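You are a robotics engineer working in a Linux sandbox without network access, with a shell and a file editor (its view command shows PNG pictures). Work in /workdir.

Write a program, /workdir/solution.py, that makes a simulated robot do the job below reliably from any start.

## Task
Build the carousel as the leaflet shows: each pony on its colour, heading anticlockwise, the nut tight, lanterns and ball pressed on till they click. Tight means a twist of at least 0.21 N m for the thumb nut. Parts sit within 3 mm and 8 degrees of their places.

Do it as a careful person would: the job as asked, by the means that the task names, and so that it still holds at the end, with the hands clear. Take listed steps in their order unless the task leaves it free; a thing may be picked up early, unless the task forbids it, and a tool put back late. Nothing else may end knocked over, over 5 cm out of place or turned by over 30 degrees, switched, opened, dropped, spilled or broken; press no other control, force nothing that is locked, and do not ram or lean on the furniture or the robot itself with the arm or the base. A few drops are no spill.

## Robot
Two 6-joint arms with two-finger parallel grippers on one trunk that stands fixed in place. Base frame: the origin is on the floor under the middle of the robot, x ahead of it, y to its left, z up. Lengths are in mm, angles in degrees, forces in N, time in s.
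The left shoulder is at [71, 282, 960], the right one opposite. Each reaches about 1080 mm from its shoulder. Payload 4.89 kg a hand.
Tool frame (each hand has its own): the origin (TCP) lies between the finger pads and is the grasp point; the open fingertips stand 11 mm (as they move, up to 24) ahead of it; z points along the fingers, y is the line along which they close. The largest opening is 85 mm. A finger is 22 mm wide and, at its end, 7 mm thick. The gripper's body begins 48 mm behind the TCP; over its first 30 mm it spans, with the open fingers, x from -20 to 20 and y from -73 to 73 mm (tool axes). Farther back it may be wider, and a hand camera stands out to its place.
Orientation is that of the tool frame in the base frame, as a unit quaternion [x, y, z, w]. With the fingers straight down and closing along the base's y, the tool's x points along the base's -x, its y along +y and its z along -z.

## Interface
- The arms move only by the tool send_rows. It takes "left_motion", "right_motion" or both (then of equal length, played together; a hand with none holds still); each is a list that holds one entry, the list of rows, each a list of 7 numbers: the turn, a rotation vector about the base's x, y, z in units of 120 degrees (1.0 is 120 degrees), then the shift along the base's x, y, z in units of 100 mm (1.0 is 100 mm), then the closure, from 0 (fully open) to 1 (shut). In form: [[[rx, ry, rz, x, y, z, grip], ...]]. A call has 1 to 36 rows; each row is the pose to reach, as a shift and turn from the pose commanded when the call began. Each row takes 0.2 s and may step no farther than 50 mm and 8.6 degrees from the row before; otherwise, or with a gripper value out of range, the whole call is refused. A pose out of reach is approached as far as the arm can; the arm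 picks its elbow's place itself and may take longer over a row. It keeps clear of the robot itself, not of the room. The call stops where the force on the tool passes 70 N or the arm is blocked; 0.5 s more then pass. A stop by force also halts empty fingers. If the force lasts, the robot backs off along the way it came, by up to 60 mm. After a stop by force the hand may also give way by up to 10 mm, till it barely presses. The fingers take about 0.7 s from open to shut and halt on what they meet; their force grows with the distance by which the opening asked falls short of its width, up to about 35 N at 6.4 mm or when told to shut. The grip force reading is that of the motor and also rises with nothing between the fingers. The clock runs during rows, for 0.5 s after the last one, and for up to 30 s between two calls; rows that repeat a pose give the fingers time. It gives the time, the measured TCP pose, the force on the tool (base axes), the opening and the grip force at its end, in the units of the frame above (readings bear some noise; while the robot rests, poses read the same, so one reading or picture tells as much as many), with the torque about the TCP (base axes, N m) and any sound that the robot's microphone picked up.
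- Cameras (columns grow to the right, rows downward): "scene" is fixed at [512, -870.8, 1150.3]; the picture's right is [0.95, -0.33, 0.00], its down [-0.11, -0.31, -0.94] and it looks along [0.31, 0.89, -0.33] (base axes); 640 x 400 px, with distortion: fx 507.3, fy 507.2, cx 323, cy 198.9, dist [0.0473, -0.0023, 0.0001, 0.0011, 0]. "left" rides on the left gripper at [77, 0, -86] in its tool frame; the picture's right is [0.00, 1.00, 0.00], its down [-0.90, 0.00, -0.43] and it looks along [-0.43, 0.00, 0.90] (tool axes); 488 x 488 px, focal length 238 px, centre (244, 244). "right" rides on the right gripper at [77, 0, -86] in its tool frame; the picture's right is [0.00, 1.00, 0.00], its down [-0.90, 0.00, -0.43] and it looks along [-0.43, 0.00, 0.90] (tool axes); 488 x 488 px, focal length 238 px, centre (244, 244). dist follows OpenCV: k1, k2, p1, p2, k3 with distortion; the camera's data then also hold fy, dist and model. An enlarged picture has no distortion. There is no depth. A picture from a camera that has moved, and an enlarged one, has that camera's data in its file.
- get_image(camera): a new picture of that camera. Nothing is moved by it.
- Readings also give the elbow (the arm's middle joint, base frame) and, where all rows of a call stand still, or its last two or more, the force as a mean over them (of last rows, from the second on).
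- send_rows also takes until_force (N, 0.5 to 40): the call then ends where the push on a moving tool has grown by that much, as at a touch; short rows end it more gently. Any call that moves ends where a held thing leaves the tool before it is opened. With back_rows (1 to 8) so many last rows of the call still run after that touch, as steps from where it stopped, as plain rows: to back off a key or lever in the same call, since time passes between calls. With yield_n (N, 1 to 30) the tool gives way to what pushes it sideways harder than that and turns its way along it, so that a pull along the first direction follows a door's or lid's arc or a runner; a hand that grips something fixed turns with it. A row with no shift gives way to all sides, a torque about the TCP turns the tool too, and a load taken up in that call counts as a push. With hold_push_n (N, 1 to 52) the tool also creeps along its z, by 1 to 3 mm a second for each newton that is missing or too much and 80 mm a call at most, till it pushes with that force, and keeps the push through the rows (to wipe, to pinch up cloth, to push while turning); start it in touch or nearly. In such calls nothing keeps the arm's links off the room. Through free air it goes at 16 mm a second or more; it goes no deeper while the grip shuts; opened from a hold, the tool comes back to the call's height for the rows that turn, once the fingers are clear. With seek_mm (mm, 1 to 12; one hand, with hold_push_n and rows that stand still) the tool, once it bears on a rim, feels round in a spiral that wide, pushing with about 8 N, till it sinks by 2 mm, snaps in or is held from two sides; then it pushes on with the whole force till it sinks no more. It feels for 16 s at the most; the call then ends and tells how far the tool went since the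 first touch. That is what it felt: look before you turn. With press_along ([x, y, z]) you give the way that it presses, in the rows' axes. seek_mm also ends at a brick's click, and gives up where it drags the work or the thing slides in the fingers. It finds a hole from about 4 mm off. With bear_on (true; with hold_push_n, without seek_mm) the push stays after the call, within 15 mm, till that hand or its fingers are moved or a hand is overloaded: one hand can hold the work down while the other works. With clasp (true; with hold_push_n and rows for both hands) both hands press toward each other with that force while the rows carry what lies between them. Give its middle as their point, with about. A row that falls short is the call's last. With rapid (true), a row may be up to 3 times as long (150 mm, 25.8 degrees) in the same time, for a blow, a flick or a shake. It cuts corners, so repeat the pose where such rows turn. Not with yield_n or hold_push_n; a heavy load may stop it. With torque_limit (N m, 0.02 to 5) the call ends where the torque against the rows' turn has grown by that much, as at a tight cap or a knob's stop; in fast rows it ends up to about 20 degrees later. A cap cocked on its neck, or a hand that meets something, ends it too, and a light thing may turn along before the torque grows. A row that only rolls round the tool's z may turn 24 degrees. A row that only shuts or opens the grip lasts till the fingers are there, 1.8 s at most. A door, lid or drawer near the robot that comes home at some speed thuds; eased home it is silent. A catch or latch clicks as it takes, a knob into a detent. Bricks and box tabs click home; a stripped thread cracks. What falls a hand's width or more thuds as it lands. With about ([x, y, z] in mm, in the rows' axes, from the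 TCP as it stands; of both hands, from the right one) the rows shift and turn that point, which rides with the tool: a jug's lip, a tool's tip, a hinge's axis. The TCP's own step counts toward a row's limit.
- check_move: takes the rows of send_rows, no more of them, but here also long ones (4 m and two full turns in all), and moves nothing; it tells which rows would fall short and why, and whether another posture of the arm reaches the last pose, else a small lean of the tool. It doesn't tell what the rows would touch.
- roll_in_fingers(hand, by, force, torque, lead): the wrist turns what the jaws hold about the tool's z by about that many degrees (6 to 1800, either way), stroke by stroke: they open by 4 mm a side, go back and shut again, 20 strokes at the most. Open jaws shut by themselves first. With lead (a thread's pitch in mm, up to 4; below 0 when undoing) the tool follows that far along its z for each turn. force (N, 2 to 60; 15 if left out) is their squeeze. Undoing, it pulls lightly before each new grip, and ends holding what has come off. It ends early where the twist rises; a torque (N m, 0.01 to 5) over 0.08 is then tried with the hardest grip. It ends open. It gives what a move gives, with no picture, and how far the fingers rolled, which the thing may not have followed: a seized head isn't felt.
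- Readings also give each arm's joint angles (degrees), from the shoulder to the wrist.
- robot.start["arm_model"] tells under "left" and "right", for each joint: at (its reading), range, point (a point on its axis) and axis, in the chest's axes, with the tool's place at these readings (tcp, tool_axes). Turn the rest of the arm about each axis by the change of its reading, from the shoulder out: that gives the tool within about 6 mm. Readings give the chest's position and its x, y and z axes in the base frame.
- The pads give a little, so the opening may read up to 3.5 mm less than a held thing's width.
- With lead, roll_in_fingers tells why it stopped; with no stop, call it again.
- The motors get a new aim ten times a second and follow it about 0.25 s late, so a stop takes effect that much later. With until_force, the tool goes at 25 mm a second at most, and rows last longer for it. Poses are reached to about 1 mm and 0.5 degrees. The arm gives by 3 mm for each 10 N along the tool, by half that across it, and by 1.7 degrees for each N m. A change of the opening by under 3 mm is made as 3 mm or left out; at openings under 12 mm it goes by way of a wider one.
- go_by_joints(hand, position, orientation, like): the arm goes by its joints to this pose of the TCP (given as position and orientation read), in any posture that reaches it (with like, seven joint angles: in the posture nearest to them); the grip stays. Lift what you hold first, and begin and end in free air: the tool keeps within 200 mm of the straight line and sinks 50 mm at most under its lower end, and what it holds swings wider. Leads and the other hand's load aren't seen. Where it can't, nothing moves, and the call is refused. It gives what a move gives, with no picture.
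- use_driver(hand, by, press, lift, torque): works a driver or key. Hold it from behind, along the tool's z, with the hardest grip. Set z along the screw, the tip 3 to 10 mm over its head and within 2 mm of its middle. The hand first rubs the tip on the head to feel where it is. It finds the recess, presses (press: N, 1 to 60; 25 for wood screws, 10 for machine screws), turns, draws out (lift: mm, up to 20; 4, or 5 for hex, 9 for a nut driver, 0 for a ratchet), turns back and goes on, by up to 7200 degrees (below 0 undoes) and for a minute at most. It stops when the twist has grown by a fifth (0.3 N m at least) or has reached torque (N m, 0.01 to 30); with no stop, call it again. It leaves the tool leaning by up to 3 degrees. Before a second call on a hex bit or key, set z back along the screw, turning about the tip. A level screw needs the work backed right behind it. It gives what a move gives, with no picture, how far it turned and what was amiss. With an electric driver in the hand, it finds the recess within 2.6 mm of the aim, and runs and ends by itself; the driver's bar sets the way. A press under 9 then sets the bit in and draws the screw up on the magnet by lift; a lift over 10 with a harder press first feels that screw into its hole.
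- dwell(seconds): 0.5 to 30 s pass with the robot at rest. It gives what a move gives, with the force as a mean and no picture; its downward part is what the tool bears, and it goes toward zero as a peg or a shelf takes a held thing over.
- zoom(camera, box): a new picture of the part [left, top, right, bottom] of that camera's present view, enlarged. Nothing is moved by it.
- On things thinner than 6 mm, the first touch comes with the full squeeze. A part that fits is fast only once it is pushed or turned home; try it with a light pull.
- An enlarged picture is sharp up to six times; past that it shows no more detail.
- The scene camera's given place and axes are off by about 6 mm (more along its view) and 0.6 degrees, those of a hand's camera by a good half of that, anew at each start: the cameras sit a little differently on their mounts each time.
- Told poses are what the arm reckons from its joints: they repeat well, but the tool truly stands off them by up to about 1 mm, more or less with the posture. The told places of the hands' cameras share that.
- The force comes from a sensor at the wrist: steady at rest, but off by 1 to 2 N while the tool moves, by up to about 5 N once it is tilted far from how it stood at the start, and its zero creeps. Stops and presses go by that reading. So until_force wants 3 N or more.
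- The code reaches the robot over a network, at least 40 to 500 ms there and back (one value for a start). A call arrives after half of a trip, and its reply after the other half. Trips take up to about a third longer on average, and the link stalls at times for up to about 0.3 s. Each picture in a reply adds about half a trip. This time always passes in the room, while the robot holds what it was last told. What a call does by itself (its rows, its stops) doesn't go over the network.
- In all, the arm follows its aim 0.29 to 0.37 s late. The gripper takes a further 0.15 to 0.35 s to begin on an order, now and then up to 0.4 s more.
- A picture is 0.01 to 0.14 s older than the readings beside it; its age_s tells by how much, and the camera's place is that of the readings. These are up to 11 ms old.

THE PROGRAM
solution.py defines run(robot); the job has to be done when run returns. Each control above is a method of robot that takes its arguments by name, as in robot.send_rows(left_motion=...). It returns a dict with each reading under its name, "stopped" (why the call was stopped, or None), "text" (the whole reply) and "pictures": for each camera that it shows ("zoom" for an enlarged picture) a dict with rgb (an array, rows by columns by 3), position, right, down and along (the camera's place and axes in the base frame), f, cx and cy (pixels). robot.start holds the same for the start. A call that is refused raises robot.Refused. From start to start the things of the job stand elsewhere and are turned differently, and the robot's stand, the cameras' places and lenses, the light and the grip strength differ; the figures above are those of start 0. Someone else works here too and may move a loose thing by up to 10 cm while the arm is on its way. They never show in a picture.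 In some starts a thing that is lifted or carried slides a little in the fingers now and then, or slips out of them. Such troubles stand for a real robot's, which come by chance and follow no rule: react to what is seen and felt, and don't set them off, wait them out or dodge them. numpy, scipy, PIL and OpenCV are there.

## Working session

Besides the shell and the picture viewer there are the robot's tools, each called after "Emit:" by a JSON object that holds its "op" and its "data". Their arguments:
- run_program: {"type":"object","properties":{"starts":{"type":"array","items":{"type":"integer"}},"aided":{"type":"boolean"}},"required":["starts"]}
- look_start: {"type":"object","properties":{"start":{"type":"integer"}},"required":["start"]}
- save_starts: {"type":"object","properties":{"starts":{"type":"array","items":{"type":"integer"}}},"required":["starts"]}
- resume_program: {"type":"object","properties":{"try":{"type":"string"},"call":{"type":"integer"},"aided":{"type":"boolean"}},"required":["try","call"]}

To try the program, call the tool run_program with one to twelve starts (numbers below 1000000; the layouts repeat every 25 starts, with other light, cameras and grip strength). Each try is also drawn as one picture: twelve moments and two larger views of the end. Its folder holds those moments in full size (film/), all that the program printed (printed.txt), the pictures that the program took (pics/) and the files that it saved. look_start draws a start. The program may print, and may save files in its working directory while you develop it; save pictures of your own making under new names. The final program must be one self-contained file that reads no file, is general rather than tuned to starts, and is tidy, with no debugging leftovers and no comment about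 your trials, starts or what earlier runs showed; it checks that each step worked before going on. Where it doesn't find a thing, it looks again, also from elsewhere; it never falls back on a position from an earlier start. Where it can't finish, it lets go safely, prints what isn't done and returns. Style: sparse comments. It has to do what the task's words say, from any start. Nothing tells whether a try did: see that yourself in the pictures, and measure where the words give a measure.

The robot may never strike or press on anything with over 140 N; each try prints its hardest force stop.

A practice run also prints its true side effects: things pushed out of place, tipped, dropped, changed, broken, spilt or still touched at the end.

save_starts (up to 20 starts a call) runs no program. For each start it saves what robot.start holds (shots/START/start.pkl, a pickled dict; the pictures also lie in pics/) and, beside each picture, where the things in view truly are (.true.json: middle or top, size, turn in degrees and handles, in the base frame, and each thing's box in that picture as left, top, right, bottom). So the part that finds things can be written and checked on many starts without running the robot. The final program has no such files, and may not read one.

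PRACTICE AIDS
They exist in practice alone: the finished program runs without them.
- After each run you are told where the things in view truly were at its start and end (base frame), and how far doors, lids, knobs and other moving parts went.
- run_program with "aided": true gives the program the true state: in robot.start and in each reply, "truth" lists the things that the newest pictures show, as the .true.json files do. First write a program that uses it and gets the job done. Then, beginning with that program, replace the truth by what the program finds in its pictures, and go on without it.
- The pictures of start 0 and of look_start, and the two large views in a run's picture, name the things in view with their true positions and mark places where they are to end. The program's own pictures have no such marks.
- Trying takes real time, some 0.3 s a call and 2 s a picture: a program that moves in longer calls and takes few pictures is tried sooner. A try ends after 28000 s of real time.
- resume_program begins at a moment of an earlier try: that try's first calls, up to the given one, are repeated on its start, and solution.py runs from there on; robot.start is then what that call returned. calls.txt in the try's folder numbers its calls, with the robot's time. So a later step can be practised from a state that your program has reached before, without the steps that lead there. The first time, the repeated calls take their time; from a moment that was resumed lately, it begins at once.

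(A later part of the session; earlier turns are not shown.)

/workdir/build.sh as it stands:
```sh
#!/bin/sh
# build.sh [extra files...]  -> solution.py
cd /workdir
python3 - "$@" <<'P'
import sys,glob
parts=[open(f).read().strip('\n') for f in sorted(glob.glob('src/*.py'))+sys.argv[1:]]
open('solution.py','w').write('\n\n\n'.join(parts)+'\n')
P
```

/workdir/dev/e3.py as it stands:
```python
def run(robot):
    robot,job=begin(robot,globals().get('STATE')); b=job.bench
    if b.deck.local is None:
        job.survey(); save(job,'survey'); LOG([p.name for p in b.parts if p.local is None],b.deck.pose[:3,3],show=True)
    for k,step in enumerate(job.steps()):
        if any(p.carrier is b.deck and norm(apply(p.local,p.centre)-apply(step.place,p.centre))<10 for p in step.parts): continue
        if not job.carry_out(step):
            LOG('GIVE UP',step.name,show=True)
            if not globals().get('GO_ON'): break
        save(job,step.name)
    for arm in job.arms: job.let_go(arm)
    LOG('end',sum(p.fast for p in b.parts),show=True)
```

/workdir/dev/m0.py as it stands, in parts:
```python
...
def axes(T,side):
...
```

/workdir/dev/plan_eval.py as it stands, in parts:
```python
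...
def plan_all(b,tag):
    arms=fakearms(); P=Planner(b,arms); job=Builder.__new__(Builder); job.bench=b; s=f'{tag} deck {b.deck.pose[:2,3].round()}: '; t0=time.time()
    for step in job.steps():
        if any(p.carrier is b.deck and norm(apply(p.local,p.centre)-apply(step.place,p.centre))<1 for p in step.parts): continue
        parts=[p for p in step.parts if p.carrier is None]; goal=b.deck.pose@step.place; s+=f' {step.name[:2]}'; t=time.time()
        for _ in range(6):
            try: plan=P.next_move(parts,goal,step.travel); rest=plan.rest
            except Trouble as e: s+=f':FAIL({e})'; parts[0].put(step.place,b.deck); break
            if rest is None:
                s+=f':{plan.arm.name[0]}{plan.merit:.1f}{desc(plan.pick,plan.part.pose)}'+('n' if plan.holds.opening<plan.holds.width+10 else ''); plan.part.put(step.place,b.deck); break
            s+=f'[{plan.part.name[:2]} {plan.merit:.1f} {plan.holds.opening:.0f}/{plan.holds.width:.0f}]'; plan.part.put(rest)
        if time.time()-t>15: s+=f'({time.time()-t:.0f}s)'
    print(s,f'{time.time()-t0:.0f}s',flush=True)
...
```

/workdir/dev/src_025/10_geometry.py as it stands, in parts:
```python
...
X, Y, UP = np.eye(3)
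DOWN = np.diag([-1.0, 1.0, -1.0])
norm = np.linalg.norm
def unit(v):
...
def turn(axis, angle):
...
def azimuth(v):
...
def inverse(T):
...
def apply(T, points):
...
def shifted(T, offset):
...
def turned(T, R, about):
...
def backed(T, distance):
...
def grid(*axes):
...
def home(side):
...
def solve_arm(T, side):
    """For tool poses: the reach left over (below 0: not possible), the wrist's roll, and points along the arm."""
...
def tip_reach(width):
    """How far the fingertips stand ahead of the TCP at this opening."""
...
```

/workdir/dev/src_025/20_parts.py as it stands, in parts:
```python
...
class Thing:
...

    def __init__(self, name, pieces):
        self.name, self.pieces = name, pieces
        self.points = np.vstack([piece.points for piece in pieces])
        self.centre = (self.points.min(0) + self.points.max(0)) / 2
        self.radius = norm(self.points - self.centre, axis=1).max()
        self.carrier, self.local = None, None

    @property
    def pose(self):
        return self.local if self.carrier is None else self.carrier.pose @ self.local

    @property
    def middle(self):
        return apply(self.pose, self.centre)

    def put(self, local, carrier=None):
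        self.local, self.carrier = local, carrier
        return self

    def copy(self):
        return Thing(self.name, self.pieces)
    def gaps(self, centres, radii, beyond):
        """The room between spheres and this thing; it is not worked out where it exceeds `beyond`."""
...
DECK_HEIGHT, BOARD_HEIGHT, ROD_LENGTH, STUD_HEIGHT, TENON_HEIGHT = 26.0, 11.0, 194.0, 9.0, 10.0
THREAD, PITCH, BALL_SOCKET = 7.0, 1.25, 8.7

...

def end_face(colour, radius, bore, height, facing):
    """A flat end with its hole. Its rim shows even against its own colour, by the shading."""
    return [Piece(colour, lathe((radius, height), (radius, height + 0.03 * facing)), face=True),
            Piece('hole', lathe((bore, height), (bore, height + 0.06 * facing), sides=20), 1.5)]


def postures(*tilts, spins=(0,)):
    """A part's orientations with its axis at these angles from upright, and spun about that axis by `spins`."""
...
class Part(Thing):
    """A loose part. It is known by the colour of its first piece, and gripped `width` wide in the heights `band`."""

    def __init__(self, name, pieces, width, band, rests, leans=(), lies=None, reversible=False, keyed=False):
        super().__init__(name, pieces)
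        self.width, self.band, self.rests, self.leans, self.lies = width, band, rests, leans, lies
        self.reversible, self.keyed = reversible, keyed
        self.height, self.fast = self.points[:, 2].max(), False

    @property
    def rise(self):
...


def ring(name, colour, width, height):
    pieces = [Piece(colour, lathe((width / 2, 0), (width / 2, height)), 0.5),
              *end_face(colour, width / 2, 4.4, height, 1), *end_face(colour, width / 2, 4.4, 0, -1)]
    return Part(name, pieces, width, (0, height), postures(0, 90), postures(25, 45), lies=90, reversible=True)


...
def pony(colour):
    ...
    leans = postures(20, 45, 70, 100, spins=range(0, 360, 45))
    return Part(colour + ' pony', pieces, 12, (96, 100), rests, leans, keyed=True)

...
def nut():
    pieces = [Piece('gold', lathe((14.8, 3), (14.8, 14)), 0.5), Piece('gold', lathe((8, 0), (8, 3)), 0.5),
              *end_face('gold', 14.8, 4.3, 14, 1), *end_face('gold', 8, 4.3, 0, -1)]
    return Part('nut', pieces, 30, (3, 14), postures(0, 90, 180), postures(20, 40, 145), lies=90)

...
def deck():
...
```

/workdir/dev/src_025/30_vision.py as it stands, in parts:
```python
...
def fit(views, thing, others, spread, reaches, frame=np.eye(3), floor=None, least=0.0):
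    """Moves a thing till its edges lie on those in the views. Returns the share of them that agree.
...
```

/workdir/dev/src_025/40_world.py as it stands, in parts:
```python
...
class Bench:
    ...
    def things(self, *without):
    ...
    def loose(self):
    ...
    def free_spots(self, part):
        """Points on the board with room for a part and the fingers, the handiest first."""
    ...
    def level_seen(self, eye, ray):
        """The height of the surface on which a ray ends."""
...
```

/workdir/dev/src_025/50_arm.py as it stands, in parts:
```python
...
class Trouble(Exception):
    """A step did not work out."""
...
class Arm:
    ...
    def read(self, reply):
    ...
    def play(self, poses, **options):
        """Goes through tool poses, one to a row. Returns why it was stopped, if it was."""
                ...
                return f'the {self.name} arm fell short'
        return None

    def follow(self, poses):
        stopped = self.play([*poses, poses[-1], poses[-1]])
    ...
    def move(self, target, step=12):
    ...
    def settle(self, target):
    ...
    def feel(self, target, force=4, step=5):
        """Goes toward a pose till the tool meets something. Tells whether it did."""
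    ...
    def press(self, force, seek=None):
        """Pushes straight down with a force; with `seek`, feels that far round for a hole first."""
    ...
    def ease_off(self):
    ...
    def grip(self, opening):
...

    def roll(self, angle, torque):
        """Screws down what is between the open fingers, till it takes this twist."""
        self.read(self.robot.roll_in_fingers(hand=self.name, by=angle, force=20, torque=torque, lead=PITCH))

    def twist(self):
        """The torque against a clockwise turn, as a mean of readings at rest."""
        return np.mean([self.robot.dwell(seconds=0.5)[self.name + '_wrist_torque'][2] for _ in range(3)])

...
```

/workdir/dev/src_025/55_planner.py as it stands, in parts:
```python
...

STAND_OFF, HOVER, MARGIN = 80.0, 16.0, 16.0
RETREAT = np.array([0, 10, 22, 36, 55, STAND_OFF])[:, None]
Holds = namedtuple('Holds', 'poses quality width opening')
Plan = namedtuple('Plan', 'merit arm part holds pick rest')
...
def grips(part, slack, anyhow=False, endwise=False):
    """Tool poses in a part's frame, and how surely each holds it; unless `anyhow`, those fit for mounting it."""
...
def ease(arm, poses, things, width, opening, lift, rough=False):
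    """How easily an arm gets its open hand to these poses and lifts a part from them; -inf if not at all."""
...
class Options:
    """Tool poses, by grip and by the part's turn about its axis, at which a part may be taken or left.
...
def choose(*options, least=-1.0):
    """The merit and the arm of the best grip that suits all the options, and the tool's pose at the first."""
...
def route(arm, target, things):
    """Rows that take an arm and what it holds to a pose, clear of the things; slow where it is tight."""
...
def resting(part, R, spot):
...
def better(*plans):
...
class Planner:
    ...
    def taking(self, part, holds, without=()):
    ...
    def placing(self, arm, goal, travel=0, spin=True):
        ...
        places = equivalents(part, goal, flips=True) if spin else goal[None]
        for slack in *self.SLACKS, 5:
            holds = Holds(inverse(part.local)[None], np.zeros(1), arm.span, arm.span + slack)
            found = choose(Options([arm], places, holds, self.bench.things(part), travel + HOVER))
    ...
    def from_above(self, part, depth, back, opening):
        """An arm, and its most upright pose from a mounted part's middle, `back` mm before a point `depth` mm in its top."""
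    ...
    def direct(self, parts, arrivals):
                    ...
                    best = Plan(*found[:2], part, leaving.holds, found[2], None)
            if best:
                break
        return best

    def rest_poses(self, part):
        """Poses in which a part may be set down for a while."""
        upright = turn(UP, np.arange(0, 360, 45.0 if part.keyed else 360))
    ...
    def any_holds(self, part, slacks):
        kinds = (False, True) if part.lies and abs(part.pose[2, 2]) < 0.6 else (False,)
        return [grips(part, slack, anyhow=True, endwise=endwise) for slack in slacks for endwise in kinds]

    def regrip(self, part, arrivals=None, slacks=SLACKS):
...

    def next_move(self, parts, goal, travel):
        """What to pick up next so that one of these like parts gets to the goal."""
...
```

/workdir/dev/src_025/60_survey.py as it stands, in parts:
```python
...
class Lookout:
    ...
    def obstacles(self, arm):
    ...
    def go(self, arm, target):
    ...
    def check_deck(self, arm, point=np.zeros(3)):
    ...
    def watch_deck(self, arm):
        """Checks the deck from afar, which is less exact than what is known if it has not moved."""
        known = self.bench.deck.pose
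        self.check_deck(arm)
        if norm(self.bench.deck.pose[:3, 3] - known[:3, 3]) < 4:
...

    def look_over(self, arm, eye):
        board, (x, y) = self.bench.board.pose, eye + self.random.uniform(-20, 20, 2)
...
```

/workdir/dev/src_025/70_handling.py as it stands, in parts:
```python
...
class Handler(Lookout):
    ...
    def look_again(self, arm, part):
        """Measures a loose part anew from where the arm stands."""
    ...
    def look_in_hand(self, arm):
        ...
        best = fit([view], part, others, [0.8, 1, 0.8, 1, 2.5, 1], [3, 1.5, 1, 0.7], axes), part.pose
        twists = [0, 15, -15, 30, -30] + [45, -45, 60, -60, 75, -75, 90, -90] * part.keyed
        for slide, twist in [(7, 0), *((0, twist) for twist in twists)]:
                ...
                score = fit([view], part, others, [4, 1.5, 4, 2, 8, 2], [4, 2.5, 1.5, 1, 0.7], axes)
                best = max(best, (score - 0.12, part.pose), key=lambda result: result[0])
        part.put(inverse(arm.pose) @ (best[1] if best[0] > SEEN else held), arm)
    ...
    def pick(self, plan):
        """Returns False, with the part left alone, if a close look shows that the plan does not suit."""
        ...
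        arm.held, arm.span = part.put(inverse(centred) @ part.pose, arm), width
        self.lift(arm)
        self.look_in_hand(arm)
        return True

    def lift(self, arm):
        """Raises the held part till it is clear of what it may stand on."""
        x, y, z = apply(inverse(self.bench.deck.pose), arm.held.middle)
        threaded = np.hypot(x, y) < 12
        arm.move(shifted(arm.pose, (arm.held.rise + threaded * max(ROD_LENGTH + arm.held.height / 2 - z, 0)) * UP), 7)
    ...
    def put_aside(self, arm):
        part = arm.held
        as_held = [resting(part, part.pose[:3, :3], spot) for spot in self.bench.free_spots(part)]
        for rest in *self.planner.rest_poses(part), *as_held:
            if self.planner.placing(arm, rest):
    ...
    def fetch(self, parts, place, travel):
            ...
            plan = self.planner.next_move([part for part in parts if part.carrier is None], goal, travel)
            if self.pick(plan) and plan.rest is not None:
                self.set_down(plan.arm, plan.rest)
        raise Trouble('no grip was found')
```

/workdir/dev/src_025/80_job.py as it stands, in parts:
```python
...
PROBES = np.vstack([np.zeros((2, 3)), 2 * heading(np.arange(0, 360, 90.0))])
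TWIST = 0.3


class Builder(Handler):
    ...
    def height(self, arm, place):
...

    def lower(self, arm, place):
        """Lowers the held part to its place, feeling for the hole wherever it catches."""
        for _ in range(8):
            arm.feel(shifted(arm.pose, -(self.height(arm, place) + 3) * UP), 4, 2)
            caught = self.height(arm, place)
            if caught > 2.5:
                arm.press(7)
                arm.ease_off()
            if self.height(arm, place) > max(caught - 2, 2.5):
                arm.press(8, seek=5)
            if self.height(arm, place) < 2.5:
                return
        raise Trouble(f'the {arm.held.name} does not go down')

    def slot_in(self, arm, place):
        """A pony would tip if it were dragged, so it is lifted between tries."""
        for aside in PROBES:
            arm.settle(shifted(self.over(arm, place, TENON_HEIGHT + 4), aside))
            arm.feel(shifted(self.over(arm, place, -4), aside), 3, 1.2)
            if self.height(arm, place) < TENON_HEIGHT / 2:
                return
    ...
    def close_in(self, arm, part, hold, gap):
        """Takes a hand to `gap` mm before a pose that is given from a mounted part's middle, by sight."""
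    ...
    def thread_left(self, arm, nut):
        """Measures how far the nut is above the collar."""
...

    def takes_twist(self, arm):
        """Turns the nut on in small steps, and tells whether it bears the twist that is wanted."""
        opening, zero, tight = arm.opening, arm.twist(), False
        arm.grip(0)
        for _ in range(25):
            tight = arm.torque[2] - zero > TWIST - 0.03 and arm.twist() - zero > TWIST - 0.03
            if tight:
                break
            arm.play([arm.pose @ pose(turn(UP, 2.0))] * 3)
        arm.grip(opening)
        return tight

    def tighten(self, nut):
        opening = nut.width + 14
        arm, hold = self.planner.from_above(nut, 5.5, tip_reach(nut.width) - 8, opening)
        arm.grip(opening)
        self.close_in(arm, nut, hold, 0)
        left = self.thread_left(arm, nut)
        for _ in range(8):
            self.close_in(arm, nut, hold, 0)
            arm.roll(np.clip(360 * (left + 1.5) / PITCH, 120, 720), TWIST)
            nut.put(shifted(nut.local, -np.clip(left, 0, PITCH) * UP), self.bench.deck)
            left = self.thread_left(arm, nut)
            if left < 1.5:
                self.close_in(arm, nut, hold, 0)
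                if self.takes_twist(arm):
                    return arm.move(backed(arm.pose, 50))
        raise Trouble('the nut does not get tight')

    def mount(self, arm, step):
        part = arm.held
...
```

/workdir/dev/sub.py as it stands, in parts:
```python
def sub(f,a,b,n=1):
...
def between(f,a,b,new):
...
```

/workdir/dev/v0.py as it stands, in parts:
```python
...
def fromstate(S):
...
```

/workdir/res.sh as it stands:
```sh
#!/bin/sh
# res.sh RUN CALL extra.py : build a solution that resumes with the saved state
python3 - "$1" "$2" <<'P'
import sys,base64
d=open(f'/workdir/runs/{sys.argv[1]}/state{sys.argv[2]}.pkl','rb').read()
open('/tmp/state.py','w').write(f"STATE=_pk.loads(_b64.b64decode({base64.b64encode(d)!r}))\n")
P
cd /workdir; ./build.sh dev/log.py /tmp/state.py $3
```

```bash
cd /workdir && python3 - <<'E'
exec(open('dev/sub.py').read())
# 1 sway
sub('src/20_parts.py','''    """A loose part. It is known by the colour of its first piece, and gripped `width` wide in the heights `band`."""

    def __init__(self, name, pieces, width, band, rests, leans=(), lies=None, reversible=False, keyed=False):
        super().__init__(name, pieces)
        self.width, self.band, self.rests, self.leans, self.lies = width, band, rests, leans, lies
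        self.reversible, self.keyed = reversible, keyed
''','''    """A loose part, known by the colour of its first piece.

    It is gripped `width` wide in the heights `band`, and may then turn by `sway` between the pads.
    It is found in the orientations `rests` or, propped up, `leans`; `lies` is the tilt of its axis on its side.
    """

    def __init__(self, name, pieces, width, band, rests, leans, lies=None, sway=0, reversible=False, keyed=False):
        super().__init__(name, pieces)
        self.width, self.band, self.rests, self.leans, self.lies = width, band, rests, leans, lies
        self.sway, self.reversible, self.keyed = sway, reversible, keyed
''')
sub('src/20_parts.py',"postures(25, 45), lies=90, reversible=True)","postures(25, 45), lies=90, sway=30, reversible=True)")
sub('src/20_parts.py',"rests, leans, keyed=True)","rests, leans, sway=90, keyed=True)")
sub('src/20_parts.py',"postures(20, 40, 145), lies=90)","postures(20, 40, 145), lies=90, sway=30)")
between('src/70_handling.py',"        twists = [0, 15, -15, 30, -30]","                best = max(best, (score - 0.12","""        twists, spread = sorted(range(-part.sway, part.sway + 1, 15), key=abs), [4, 1.5, 4, 2, 8 if part.sway else 2.5, 2]
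        for twist, slide in itertools.product(twists, [0, 4, 8.5, -4]):
            if best[0] < 0.45:
                part.put(shifted(turned(held, turn(axes[:, 1], twist), pivot), axes @ [slide, 0, slide]))
                score = fit([view], part, others, spread, [4, 2.5, 1.5, 1, 0.7], axes)
""")
# 2 lower
between('src/80_job.py',"    def lower(self","    def slot_in",'''    def lower(self, arm, place):
        """Lowers the held part to its place, feeling for the hole where it catches on the rod's tip or shoulder.

        Below those only the fingers can be what stops it, and it is left to slide the rest of the way.
        """
        for _ in range(12):
            arm.feel(shifted(arm.pose, -(self.height(arm, place) + 3) * UP), 4, 2)
            caught = self.height(arm, place)
            if caught > 2.5:
                arm.press(7)
                arm.ease_off()
            if self.height(arm, place) > max(caught - 2, 2.5):
                if caught < min(20, ROD_SHOULDER - 6 - place[2, 3]):
                    return
                arm.press(8, seek=5)
            if self.height(arm, place) < 2.5:
                return
        raise Trouble(f'the {arm.held.name} does not go down')

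''')
sub('src/20_parts.py',"THREAD, PITCH, BALL_SOCKET = 7.0, 1.25, 8.7","ROD_SHOULDER, THREAD, PITCH, BALL_SOCKET = 170.0, 7.0, 1.25, 8.7")
# 3 lift
sub('src/70_handling.py','''    def lift(self, arm):
        """Raises the held part till it is clear of what it may stand on."""''','''    def lift(self, arm, doubt=12):
        """Raises the held part till it is clear of what it may stand on; the rod may be `doubt` mm from its place."""''')
sub('src/70_handling.py',"np.hypot(x, y) < 12","np.hypot(x, y) < doubt")
sub('src/80_job.py',"            self.lift(arm)\n        if arm.held and not","            self.lift(arm, doubt=45)\n        if arm.held and not")
# 4 placing
between('src/55_planner.py',"        for slack in *self.SLACKS, 5:\n            holds = Holds(inverse","        return None\n\n    def from_above","""        for short, slack in itertools.product([0, 3], [*self.SLACKS, 5]):
            holds = Holds(inverse(part.local)[None], np.zeros(1), arm.span, arm.span + slack)
            found = choose(Options([arm], shifted(places, short * UP), holds, self.bench.things(part), travel + HOVER - short))
            if found:
                return shifted(found[2] @ part.local, -short * UP), holds.opening
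""")
sub('src/70_handling.py',"""        as_held = [resting(part, part.pose[:3, :3], spot) for spot in self.bench.free_spots(part)]
""","""        spots = self.bench.free_spots(part)
        as_held = [resting(part, part.pose[:3, :3], spot + above * UP) for above in (0, 12, 25) for spot in spots]
""")
# 5 watch_deck
between('src/60_survey.py',"        known = self.bench.deck.pose\n        self.check_deck(arm)","    def look_over",'''        known, stand = self.bench.deck.pose, home(arm.side)[:3, 3]
        facing = pose(turn(UP, azimuth(known[:3, 3] - stand)) @ turn(Y, -45) @ DOWN, stand)
        arm.follow(route(arm, facing, self.obstacles(arm)))
        self.check_deck(arm)
        if norm(self.bench.deck.pose[:3, 3] - known[:3, 3]) < 5:
            self.bench.deck.put(known)

''')
# 6 nut rim
sub('src/20_parts.py',"def end_face(colour, radius, bore, height, facing):","def end_face(colour, radius, bore, height, facing, trust=1.0):")
sub('src/20_parts.py',"(radius, height + 0.03 * facing)), face=True)","(radius, height + 0.03 * facing)), trust, face=True)")
sub('src/20_parts.py',"*end_face('gold', 14.8, 4.3, 14, 1),","*end_face('gold', 14.8, 4.3, 14, 1, trust=0.4),")
# 7 tighten
between('src/50_arm.py',"    def roll(self","    def twist",'''    def roll(self, angle, torque):
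        """Screws down what is between the open fingers. Tells whether that ended early, at this twist."""
        reply = self.robot.roll_in_fingers(hand=self.name, by=angle, force=20, torque=torque, lead=PITCH)
        self.read(reply)
        return bool(reply['stopped'])

''')
between('src/80_job.py',"    def takes_twist","    def mount",'''    def takes_twist(self, arm):
        """Turns the nut on in small steps, bearing down to keep the deck still. Tells whether it took the twist."""
        opening, zero, borne = arm.opening, arm.twist(), 0
        arm.grip(0)
        arm.play([shifted(arm.pose, -1.5 * UP)] * 3)
        for _ in range(20):
            if borne < 6:
                arm.play([arm.pose @ pose(turn(UP, 1.5))] * 3)
                borne += arm.torque[2] - zero > TWIST
        arm.grip(opening)
        return borne == 6

    def tighten(self, nut):
        opening = nut.width + 14
        arm, hold = self.planner.from_above(nut, 5.5, tip_reach(nut.width) - 8, opening)
        arm.grip(opening)
        self.close_in(arm, nut, hold, 0)
        left = self.thread_left(arm, nut)
        for _ in range(8):
            self.close_in(arm, nut, hold, 0)
            stiff = arm.roll(720, TWIST)
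            nut.put(shifted(nut.local, -np.clip(left, 0, PITCH) * UP), self.bench.deck)
            left = self.thread_left(arm, nut)
            if stiff and left < 2.5:
                self.close_in(arm, nut, hold, 0)
                if self.takes_twist(arm):
                    return arm.move(backed(arm.pose, 50))
        raise Trouble('the nut does not get tight')

''')
sub('src/80_job.py',"TWIST = 0.3\n","TWIST = 0.26  # N m; 0.21 is asked for\n")
E
OMP_NUM_THREADS=1 python3 - <<'E'
exec(open('/workdir/dev/v0.py').read())
for side in 1,-1:
    st=home(side)[:3,3]
    print([round(float(solve_arm(pose(turn(UP,azimuth(np.array([x,y,0])-st))@turn(Y,-45)@DOWN,st),side)[0])) for x in (700,800,950) for y in (-150,0,150)])
b,arms=fromstate('025_start123/state369')
print(b.board.pose)
for p in b.loose(): print(p.name, p.local is not None and (apply(inverse(b.board.pose),p.middle), (inverse(b.board.pose)@p.pose)[:3,2], p.middle))
E
ls runs/025_start123 | head -30; ls runs/025_start123/pics | tail -5
```

```text
[43, 49, 42, 48, 43, 39, 42, 39, 30]
[42, 49, 43, 39, 43, 48, 30, 39, 42]
[[  1.     0.     0.   859.5 ]
 [ -0.     1.     0.    37.95]
 [ -0.    -0.     1.   751.04]
 [  0.     0.     0.     1.  ]]
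canopy (array([  53.54, -362.71,   22.93]), array([ 0., -0.,  1.]), array([ 912.62, -324.82,  773.98]))
green pony (array([ 85.41, 195.72,  51.92]), array([-0., -0.,  1.]), array([945.14, 233.56, 802.96]))
orange pony (array([ 20.26, 385.64,  51.72]), array([0., 0., 1.]), array([880.2 , 423.56, 802.76]))
purple pony (array([ 85.51, 290.54,  51.45]), array([-0., -0.,  1.]), array([945.34, 328.39, 802.5 ]))
pink pony (array([ 20.47, 290.59,  51.54]), array([-0.,  0.,  1.]), array([880.31, 328.52, 802.59]))
blue pony (array([ 85.21, 385.6 ,  51.83]), array([-0.,  0.,  1.]), array([945.15, 423.45, 802.87]))
yellow pony (array([ 20.31, 195.59,  51.71]), array([-0.,  0.,  1.]), array([880.03, 233.51, 802.75]))
collar (array([-121.85, -238.83,    5.2 ]), array([-0.01, -0.  ,  1.  ]), array([ 737.37, -200.74,  756.25]))
nut (array([-184.56, -348.48,   -3.49]), array([-0.01, -0.05,  1.  ]), array([ 674.55, -310.32,  747.56]))
ball (array([-122.26, -319.21,    9.89]), array([-0.94, -0.26,  0.21]), array([ 736.88, -281.13,  760.93]))
lantern (array([-75.29, 444.09,  -3.96]), array([ 0.96,  0.27, -0.01]), array([784.71, 482.12, 747.08]))
lantern (array([118.18, 445.86,  -3.62]), array([1.  , 0.02, 0.01]), array([978.19, 483.67, 747.42]))
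calls.txt
film
film.png
fit10.pkl
fit100.pkl
fit101.pkl
fit111.pkl
fit115.pkl
fit121.pkl
fit13.pkl
fit130.pkl
fit15.pkl
fit167.pkl
fit173.pkl
fit176.pkl
fit177.pkl
fit187.pkl
fit191.pkl
fit197.pkl
fit199.pkl
fit200.pkl
fit212.pkl
fit215.pkl
fit221.pkl
fit223.pkl
fit229.pkl
fit235.pkl
fit238.pkl
fit239.pkl
fit241.pkl
642_zoom.png
643_zoom.json
643_zoom.png
644_zoom.json
644_zoom.png
```

```bash
cd /workdir && python3 - <<'E'
exec(open('dev/sub.py').read())
sub('src/55_planner.py',"STAND_OFF, HOVER, MARGIN = 80.0, 16.0, 16.0","STAND_OFF, HOVER, MARGIN, ROLL = 80.0, 16.0, 16.0, 14.0")
sub('src/55_planner.py',"""        kinds = (False, True) if part.lies and abs(part.pose[2, 2]) < 0.6 else (False,)
        return [grips(part, slack, anyhow=True, endwise=endwise) for slack in slacks for endwise in kinds]
""","""        kinds = (False, True) if part.lying else (False,)
        return [grips(part, slack, anyhow=True, endwise=endwise) for slack in slacks for endwise in kinds]
""")
sub('src/20_parts.py',"""    @property
    def rise(self):""","""    @property
    def lying(self):
        return bool(self.lies) and abs(self.pose[2, 2]) < 0.6

    @property
    def rise(self):""")
sub('src/55_planner.py',"    def next_move(self",'''    def gains_room(self, part, way):
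        """Whether a part can roll this way on level ground, to where nothing fixed keeps the fingers off it."""
        bench, before = self.bench, part.pose
        points = apply(before, part.points) + ROLL * way
        gap = min(thing.gaps(points, np.zeros(len(points)), 5).min() for thing in bench.things(part, bench.ground))
        if gap < 1 or abs(bench.level_seen(part.middle + 40 * way, -UP) - points[:, 2].min()) > 4:
            return False
        part.put(shifted(before, ROLL * way))
        found = any(choose(self.taking(part, holds, bench.loose())) for holds in self.any_holds(part, self.SLACKS))
        part.put(before)
        return found

    def rolling(self, part):
        """A way to roll a lying part into the open under the shut fingertips. Such a plan has no holds."""
        points, things, best = apply(part.pose, part.points), self.bench.things(part), None
        top = points[points[:, 2] > points[:, 2].max() - 0.5].mean(0)
        lean, yaw = grid(range(-45, 46, 5), [0, 180]).T
        for way in unit(np.cross(part.pose[:3, 2], [UP, -UP])):
            R = turn(way, lean) @ turn(UP, azimuth(way) + yaw) @ DOWN
            edge = tip_reach(0) * R[:, :, 2] - 7 * R[:, :, 1] * np.sign(R[:, 2:, 1].round(3))
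            poses = pose(R, top - ROLL / 2 * way - edge)
            for arm in self.arms if self.gains_room(part, way) else []:
                merit = sum(ease(arm, shifted(poses, k * ROLL * way), things, 0, 0, 10) for k in (0, 2)) - 0.002 * abs(lean)
                if np.isfinite(merit.max()):
                    rest = shifted(part.pose, ROLL * way)
                    best = better(best, Plan(merit.max(), arm, part, None, poses[merit.argmax()], rest))
        return best

    def next_move(self''')
sub('src/55_planner.py',"""            if best:
                return best
        raise Trouble(f'the {name} cannot be reached')""","""            if best:
                return best
        best = better(*(self.rolling(part) for part in parts if part.lying))
        if not best:
            raise Trouble(f'the {name} cannot be reached')
        return best""")
sub('src/70_handling.py',"    def lift(self",'''    def roll_out(self, plan):
        """Rolls a lying part under the shut fingertips, which go twice as far as it does."""
        arm, part, before = plan.arm, plan.part, plan.part.middle
        shift = apply(plan.rest, part.centre) - before
        arm.grip(0)
        self.go(arm, backed(plan.pick, STAND_OFF))
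        self.look_again(arm, part)
        if norm(part.middle - before) < 5:
            arm.settle(shifted(plan.pick, part.middle - before + 8 * UP))
            if arm.feel(shifted(arm.pose, -12 * UP), 3, 1):
                arm.feel(shifted(arm.pose, 2 * shift), 10, 2)
                part.put(shifted(part.pose, shift))
            arm.move(shifted(arm.pose, 10 * UP), 3)
            arm.move(backed(arm.pose, STAND_OFF - 10))

    def lift(self''')
sub('src/70_handling.py',"""            if self.pick(plan) and plan.rest is not None:
""","""            if not plan.holds:
                self.roll_out(plan)
            elif self.pick(plan) and plan.rest is not None:
""")
sub('dev/plan_eval.py',"s+=f'[{plan.part.name[:2]} {plan.merit:.1f} {plan.holds.opening:.0f}/{plan.holds.width:.0f}]'","s+=f'[{plan.part.name[:2]} {plan.merit:.1f} '+(f'{plan.holds.opening:.0f}/{plan.holds.width:.0f}]' if plan.holds else f'ROLL {(rest-plan.part.pose)[:2,3]} z {plan.pick[:3,2]}]')")
E
OMP_NUM_THREADS=1 timeout 550 python3 dev/plan_eval.py 025_start123/state369
```

```text
025_start123/state369 deck [859.  39.]:  la[la 1.7 ROLL [-3.8  13.47] z [ 0.  0. -1.]]:l2.0b-63 la[la 1.1 ROLL [-0.27 14.  ] z [ 0.09  0.   -1.  ]][la 2.3 30/16]:l2.5b14 gr[gr 3.0 26/12]:r3.0b-42 ye:l3.0b-35 or:l3.4b-14 bl:l3.4b-7 pu:l3.4b-7 pi:l3.4b-7 ca:r3.2b-42 co:r2.3b-42 nu:r2.8b-42 ba:r2.9b77 32s
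```

```bash
cd /workdir && sed "s/        save(job,step.name)/        save(job,step.name)\n        if step.name=='lantern 6': break/" dev/e3.py > dev/e7.py && ./res.sh 025_start123 369 dev/e7.py && python3 -c "import ast;ast.parse(open('solution.py').read())" && sed -n 366,372p runs/025_start123/calls.txt | cut -c1-150
```

```text
366 846.9 s send_rows
367 848.9 s send_rows
368 851.2 s send_rows
369 851.4 s zoom
370 861.5 s send_rows
371 864.3 s send_rows
372 864.5 s zoom
```

Emit:
{"op": "resume_program", "data": {"try": "025_start123", "call": 369}}

```text
start 123: the program ran to its end; ended at 1187 s after 117 calls; force stops 1, the hardest at 70 N; side effects: none; picture: runs/026_start123/film.png
truly, at the start (base frame, mm): carousel deck middle [860.0, 40.0, 861.0], turned -90.0 degrees; pink pony middle [880.0, 330.0, 803.0], turned -90.0 degrees; blue pony middle [945.0, 425.0, 803.0], turned -90.0 degrees; yellow pony middle [880.0, 235.0, 803.0], turned -90.0 degrees; green pony middle [945.0, 235.0, 803.0], turned -90.0 degrees; orange pony middle [880.0, 425.0, 803.0], turned -90.0 degrees; purple pony middle [945.0, 330.0, 803.0], turned -90.0 degrees; teal column drum middle [692.0, 8.0, 765.0], turned 173.0 degrees; white column drum middle [666.0, 110.0, 754.0], turned -24.0 degrees; purple column drum middle [1004.0, -11.0, 760.0], turned 82.0 degrees; orange column drum middle [706.0, -66.0, 765.0], turned 121.0 degrees; striped canopy middle [913.0, -324.0, 774.0], turned -168.0 degrees; canopy collar middle [738.0, -200.0, 756.0], turned 89.0 degrees; toy lantern middle [785.0, 483.0, 748.0], turned 16.0 degrees; toy lantern middle [978.0, 485.0, 748.0], turned 1.0 degrees; toy lantern middle [863.0, 184.0, 759.0], turned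 86.0 degrees
truly, at the end (base frame, mm): carousel deck middle [860.0, 40.0, 861.0], turned -90.0 degrees; pink pony middle [880.0, 330.0, 803.0], turned -90.0 degrees; blue pony middle [945.0, 425.0, 803.0], turned -90.0 degrees; yellow pony middle [880.0, 235.0, 803.0], turned -90.0 degrees; green pony middle [945.0, 235.0, 803.0], turned -90.0 degrees; orange pony middle [880.0, 425.0, 803.0], turned -90.0 degrees; purple pony middle [945.0, 330.0, 803.0], turned -90.0 degrees; teal column drum middle [860.0, 40.0, 791.0], turned -180.0 degrees; white column drum middle [860.0, 40.0, 819.0], turned -26.0 degrees; purple column drum middle [860.0, 40.0, 847.0], turned 14.0 degrees; orange column drum middle [860.0, 40.0, 875.0], turned 131.0 degrees; striped canopy middle [913.0, -324.0, 774.0], turned -168.0 degrees; canopy collar middle [738.0, -200.0, 756.0], turned 89.0 degrees; toy lantern middle [781.0, -6.0, 794.0], turned -78.0 degrees; toy lantern middle [781.0, 85.0, 794.0], turned 177.0 degrees; toy lantern middle [938.0, -6.0, 794.0], turned -137.0 degrees
[486 1187] end 6
```

```bash
cd /workdir; cut -c1-190 runs/026_start123/log.txt | head -130
```

```text
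[370 860]   l play 4  at [ 450.1  439.9 1070.5] err [0. 0. 0.] f [ 0.3 -0.7 -0.5] w 0.0 
[371 864]   r play 17  at [ 450.  -439.2 1069.6] err [ 0.   0.8 -0.4] f [-0.6  0.6  0.3] w 29.9 
[373 870]   l play 21  at [776.3 472.2 858.9] err [ 0.4 -0.2  0. ] f [0.4 0.1 0.3] w 0.0 
[374 870]  sighting lantern 0.79 (array([784.8, 482.8, 748. ]), array([ 1. ,  0.3, -0. ]))
[374 870]  fit look_again lantern 0.78 [ 0.1  0.9 -0.3] [-1.2  0.5  1. ]
[375 873]   l play 9  at [775.4 473.7 786.1] err [-0.6  0.2 -0.2] f [0.  0.1 0.3] w 0.0 
[376 876]   l play 14 {'until_force': 3} at [775.4 473.8 779.1] err [0.  0.1 5. ] f [ 0.7 -0.2  0.3] w 0.0 stopped in row 12 (left hand): the force on the tool changed by as much as was aske
[377 879]    !! stops so far: 1, the hardest at 70 N
[377 879]   l play 15 {'until_force': 10} at [772.2 485.  779.4] err [  4.4 -15.7   0.3] f [ 0.4 -0.2  0.2] w 0.0 stopped in row 8 (left hand): the force on the tool passed its limit at 70 N
[378 880]    !! stops so far: 1, the hardest at 70 N
[378 880]   l play 6  at [772.1 485.  788.8] err [-0.1  0.  -0.6] f [ 0.4 -0.4 -0.3] w 0.0 
[379 883]    !! stops so far: 1, the hardest at 70 N
[379 883]   l play 8  at [772.1 485.1 859.1] err [-0.2  0.1  0.3] f [ 0.3 -0.1 -0.1] w 0.0 
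[380 892]    !! stops so far: 1, the hardest at 70 N
[380 892]   l play 4  at [772.2 485.1 859.1] err [0.1 0.  0. ] f [ 0.1  0.  -0.4] w 29.9 
[381 897]    !! stops so far: 1, the hardest at 70 N
[381 897]   l play 18  at [788.3 506.  847.2] err [ 0.2 -0.3 -0. ] f [-0.3 -0.4 -0.5] w 29.9 
[382 897]  sighting lantern 0.80 (array([785.9, 484.8, 747.6]), array([1. , 0.3, 0. ]))
[382 897]  fit look_again lantern 0.06 [ 0.7 -0.4 -0.4] [ 0.4 -1.3  7.3]
[382 897] PICK lantern left merit 2.26 open 30/16 STAGE ok False lean -82 tcp [-20.5  14.4  15.2]
[383 903]    !! stops so far: 1, the hardest at 70 N
[383 903]   l play 4  at [788.3 506.  847.2] err [0. 0. 0.] f [ 0.3 -0.3  0.3] w 47.9 
[384 908]    !! stops so far: 1, the hardest at 70 N
[384 908]   l play 18  at [784.3 488.2 845.1] err [ 0.5 -0.2  0.1] f [0.3 0.1 0.6] w 47.9 
[385 908]  sighting lantern 0.80 (array([785.8, 485.4, 747.4]), array([ 1. ,  0.3, -0. ]))
[385 908]  fit look_again lantern 0.81 [-0.1  0.6 -0.4] [0.  1.2 1. ]
[386 910]    !! stops so far: 1, the hardest at 70 N
[386 910]   l play 4  at [785.  489.9 814.2] err [-0.2  0.2 -0.1] f [-0.2  0.2  0.1] w 47.9 
[387 911]    !! stops so far: 1, the hardest at 70 N
[387 911]   l play 5  at [784.8 489.8 788.6] err [-0.1  0.2  0.3] f [0.6 0.  0.3] w 47.9 
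[388 913]    !! stops so far: 1, the hardest at 70 N
[388 913]   l play 6 {'until_force': 5} at [784.5 489.4 764.1] err [-0.2 -0.1 -0.2] f [ 0.4 -0.2  0.2] w 47.9 
[389 915]    !! stops so far: 1, the hardest at 70 N
[389 915]   l play 4  at [784.5 489.4 764.2] err [0.  0.  0.1] f [ 0.1 -0.3  0.1] w 33.7 
[390 917]    !! stops so far: 1, the hardest at 70 N
[390 917]   l play 5  at [784.7 489.4 778.1] err [ 0.2  0.  -0.1] f [ 0.5 -0.1 -0.9] w 33.7 
[391 917]  fit look_in_hand lantern 0.62 [ 0.1  1.1 -0.8] [0.5 0.5 0. ]
[391 917] PICK lantern left merit 2.46 open 48/34 STAGE ok True lean -90 tcp [-18.2   3.1  16.5]
[392 923]    !! stops so far: 1, the hardest at 70 N
[393 928]    !! stops so far: 1, the hardest at 70 N
[394 930]    !! stops so far: 1, the hardest at 70 N
[394 930]   l play 47  at [719.9 -85.2 793.1] err [ 0.  -0.2 -0.2] f [ 0.1 -0.4 -0.1] w 33.7 
[395 930]  fit look_in_hand lantern 0.37 [-0.5 -0.7  0.4] [ 0.2 -0.   0.2]
[395 930]  fit look_in_hand lantern 0.37 [-0.5 -0.7  0.4] [ 0.3 -0.1  0.2]
[395 930]  fit look_in_hand lantern 0.14 [ 0.2 -2.4 -3.4] [-0.  -0.2  0.9]
[395 930]  fit look_in_hand lantern 0.06 [ 0.   1.8 -0.9] [-0.   0.2  0.3]
[395 930]  fit look_in_hand lantern 0.37 [-0.5  3.2 -3.6] [ 0.3 -0.1  0. ]
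[396 932]    !! stops so far: 1, the hardest at 70 N
[396 932]   l play 3  at [720.  -83.2 782. ] err [-0.4  1.   0.2] f [ 0.2 -0.4  0.4] w 33.7 
[397 934]    !! stops so far: 1, the hardest at 70 N
[397 934]   l play 14 {'until_force': 3} at [719.9 -83.6 775.2] err [-0.1 -0.4  5.2] f [ 0.  -0.2  0.9] w 33.7 stopped in row 11 (left hand): the force on the tool changed by as much as was 
[398 936]    !! stops so far: 1, the hardest at 70 N
[398 936]   l play 4  at [719.9 -83.6 775.1] err [ 0.   0.  -0.1] f [-0.1  0.2  0. ] w 47.9 
[399 939]    !! stops so far: 1, the hardest at 70 N
[399 939]   l play 8  at [721.  -84.2 854.8] err [ 0.3 -0.  -0.3] f [ 0.1 -0.1  0.2] w 47.9 
[399 939]  released
[400 947]    !! stops so far: 1, the hardest at 70 N
[400 947]   l play 20  at [ 450.2  439.  1070.8] err [ 0.2 -1.   0.8] f [ 0.6 -0.7 -0.3] w 47.9 
[401 951]    !! stops so far: 1, the hardest at 70 N
[401 951]   r play 17  at [623.7 -82.1 788.7] err [-0.1 -0.2 -0.7] f [ 0.2  3.2 -0.6] w 29.9 
[402 951]  sighting lantern 0.00 False
[402 951]  fit look_again lantern 0.48 [ 0.4  1.2 -0. ] [-0.4  0.2 -1.6]
[403 953]    !! stops so far: 1, the hardest at 70 N
[403 953]   r play 4  at [653.2 -78.4 782.6] err [-0.1 -0.   0.3] f [ 0.5  2.3 -1. ] w 29.9 
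[404 955]    !! stops so far: 1, the hardest at 70 N
[404 955]   r play 5  at [679.  -79.4 775.9] err [ 0.5 -0.3 -0.1] f [-0.2  2.9 -1. ] w 29.9 
[405 957]    !! stops so far: 1, the hardest at 70 N
[405 957]   r play 6 {'until_force': 5} at [701.7 -79.  770. ] err [-0.1  0.7 -0.1] f [ 0.   2.9 -1. ] w 29.9 
[406 959]    !! stops so far: 1, the hardest at 70 N
[406 959]   r play 4  at [701.7 -79.1 770. ] err [ 0.  -0.1  0. ] f [ 0.2  2.3 -0.5] w 15.3 
[407 960]    !! stops so far: 1, the hardest at 70 N
[407 960]   r play 5  at [701.6 -79.  784.4] err [-0.1  0.1  0.4] f [ 0.2  3.5 -1. ] w 15.3 
[408 960]  fit look_in_hand lantern 0.00 [0. 0. 0.] [0. 0. 0.]
[408 960]  fit look_in_hand lantern 0.00 [0. 0. 0.] [0. 0. 0.]
[408 960]  fit look_in_hand lantern 0.00 [0. 0. 0.] [0. 0. 0.]
[408 960]  fit look_in_hand lantern 0.00 [0. 0. 0.] [0. 0. 0.]
[408 960]  fit look_in_hand lantern 0.00 [ 0.2 -0.  -0.4] [-0. -0.  0.]
[408 960] PICK lantern right merit 2.50 open 30/16  ok True lean 14 tcp [-10.9   0.   35.1]
[409 966]    !! stops so far: 1, the hardest at 70 N
[410 968]    !! stops so far: 1, the hardest at 70 N
[410 968]   r play 28  at [785.2 -16.8 837.1] err [-0.2 -0.5 -0.1] f [0.4 0.3 0.7] w 15.3 
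[411 968]  fit look_in_hand lantern 0.67 [-0.9 -0.1 -0.1] [ 0.  -0.2 -0. ]
[412 968]  fit fit_deck carousel 0.77 [0.3 0.2 1. ] [-0.2 -0.1 -0.4]
[413 970]    !! stops so far: 1, the hardest at 70 N
[413 970]   r play 3  at [787.  -15.3 825.6] err [0.7 0.1 0.3] f [-0.7  0.   1.2] w 15.3 
[414 973]    !! the right tool went since the first touch: [-0.1, -0.1, -7.9] / heard: snap / stops so far: 1, the hardest at 70 N
[414 973]   r play 2 {'hold_push_n': 8, 'press_along': [0, 0, -1], 'seek_mm': 5} at [786.4 -15.5 811.8] err [ -0.6  -0.2 -13.8] f [-0.7  0.6  1.8] w 15.3 stopped in row 2 (right hand): it sa
[414 973]  INSERT lantern h -0.5 click True
[415 975]    !! stops so far: 1, the hardest at 70 N
[415 975]   r play 4  at [786.4 -15.5 811.8] err [0. 0. 0.] f [-0.4  0.7  0.8] w 29.9 
[416 978]    !! stops so far: 1, the hardest at 70 N
[416 978]   r play 8  at [796.6 -32.1 889. ] err [ 0.   0.4 -0.3] f [-0.1  0.8  0.4] w 30.3 
[416 978]  released
[417 978]  fit sight_on_post lantern 0.77 [ 0.2  0.1 -0.2] [-0.3 -0.4 -0. ]
[417 978] STATE lantern 5
[418 984]    !! stops so far: 1, the hardest at 70 N
[418 984]   l play 4  at [ 449.8  439.7 1070.4] err [-0.4  0.7 -0.4] f [0.1 0.  0.1] w 0.0 
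[419 988]    !! stops so far: 1, the hardest at 70 N
[419 988]   r play 18  at [ 450.5 -440.6 1069.8] err [ 0.5 -0.6 -0.2] f [-0.2  0.7  0. ] w 30.3 
[420 993]    !! stops so far: 1, the hardest at 70 N
[420 993]   l play 19  at [968.4 476.6 859. ] err [ 0.1  0.3 -0.2] f [ 0.5 -0.2  0.6] w 0.0 
[421 993]  sighting lantern 0.80 (array([978. , 483.8, 747.5]), array([ 1.,  0., -0.]))
[421 993]  fit look_again lantern 0.84 [-0.2  0.3 -0.5] [-1.4 -2.3 -0.8]
[422 996]    !! stops so far: 1, the hardest at 70 N
[422 996]   l play 8  at [975.4 476.2 787.6] err [ 0.3 -0.3 -0. ] f [0.4 0.2 0.6] w 0.0 
[423 999]    !! stops so far: 1, the hardest at 70 N
[423 999]   l play 14 {'until_force': 3} at [975.5 475.5 779.5] err [ 0.1 -0.7  3.9] f [0.8 0.6 1.1] w 0.0 stopped in row 13 (left hand): the force on the tool changed by as much as was aske
[424 1003]    !! stops so far: 1, the hardest at 70 N
[424 1003]   l play 16 {'until_force': 10} at [974.5 504.4 778.9] err [-0.5  0.9 -0.6] f [ 0.9 -0.2  0.1] w 0.0 
[425 1005]    !! stops so far: 1, the hardest at 70 N
[425 1005]   l play 6  at [974.6 504.2 789.5] err [ 0.1 -0.2  0.6] f [ 0.9 -0.3  0.2] w 0.0 
[426 1007]    !! stops so far: 1, the hardest at 70 N
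[426 1007]   l play 8  at [968.3 504.4 858.9] err [ 0.1 -0.  -0.3] f [0.8 0.3 0.4] w 0.0 
[427 1014]    !! stops so far: 1, the hardest at 70 N
[427 1014]   l play 4  at [968.3 504.4 858.9] err [0. 0. 0.] f [0.7 0.  0. ] w 29.9 
[428 1019]    !! stops so far: 1, the hardest at 70 N
[428 1019]   l play 19  at [959.3 504.9 848.2] err [-0.4  0.2  0.5] f [ 0.3 -0.1  0.7] w 29.9 
[429 1019]  sighting lantern 0.84 (array([976.9, 486. , 747.2]), array([1., 0., 0.]))
[429 1019]  fit look_again lantern 0.06 [-0.9 -0.2 -0. ] [-0.2  0.6  1.1]
[429 1019] PICK lantern left merit 2.30 open 30/16 STAGE ok False lean -98 tcp [-20.7  14.9  12.9]
[430 1025]    !! stops so far: 1, the hardest at 70 N
[430 1025]   l play 4  at [959.3 504.9 848.2] err [0. 0. 0.] f [0.4 0.4 0.9] w 0.0 
[431 1029]    !! stops so far: 1, the hardest at 70 N
[431 1029]   l play 18  at [969.  478.8 858.6] err [-0.1 -0.2 -0.3] f [0.6 0.2 0.9] w 0.0 
[432 1029]  sighting lantern 0.83 (array([975.9, 486.6, 747.9]), array([1., 0., 0.]))
[432 1029]  fit look_again lantern 0.82 [-0.7  0.3 -0.5] [ 0.3  0.5 -0.6]
[433 1032]    !! stops so far: 1, the hardest at 70 N
[433 1032]   l play 9  at [975.6 479.3 786.8] err [ 0.2 -0.   0.2] f [ 0.4 -0.1  0.6] w 0.0 
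[434 1035]    !! stops so far: 1, the hardest at 70 N
[434 1035]   l play 14 {'until_force': 3} at [975.7 479.  779.1] err [ 0.1 -0.3  4.3] f [-0.1  0.1  1.2] w 0.0 stopped in row 12 (left hand): the force on the tool changed by as much as was 
```

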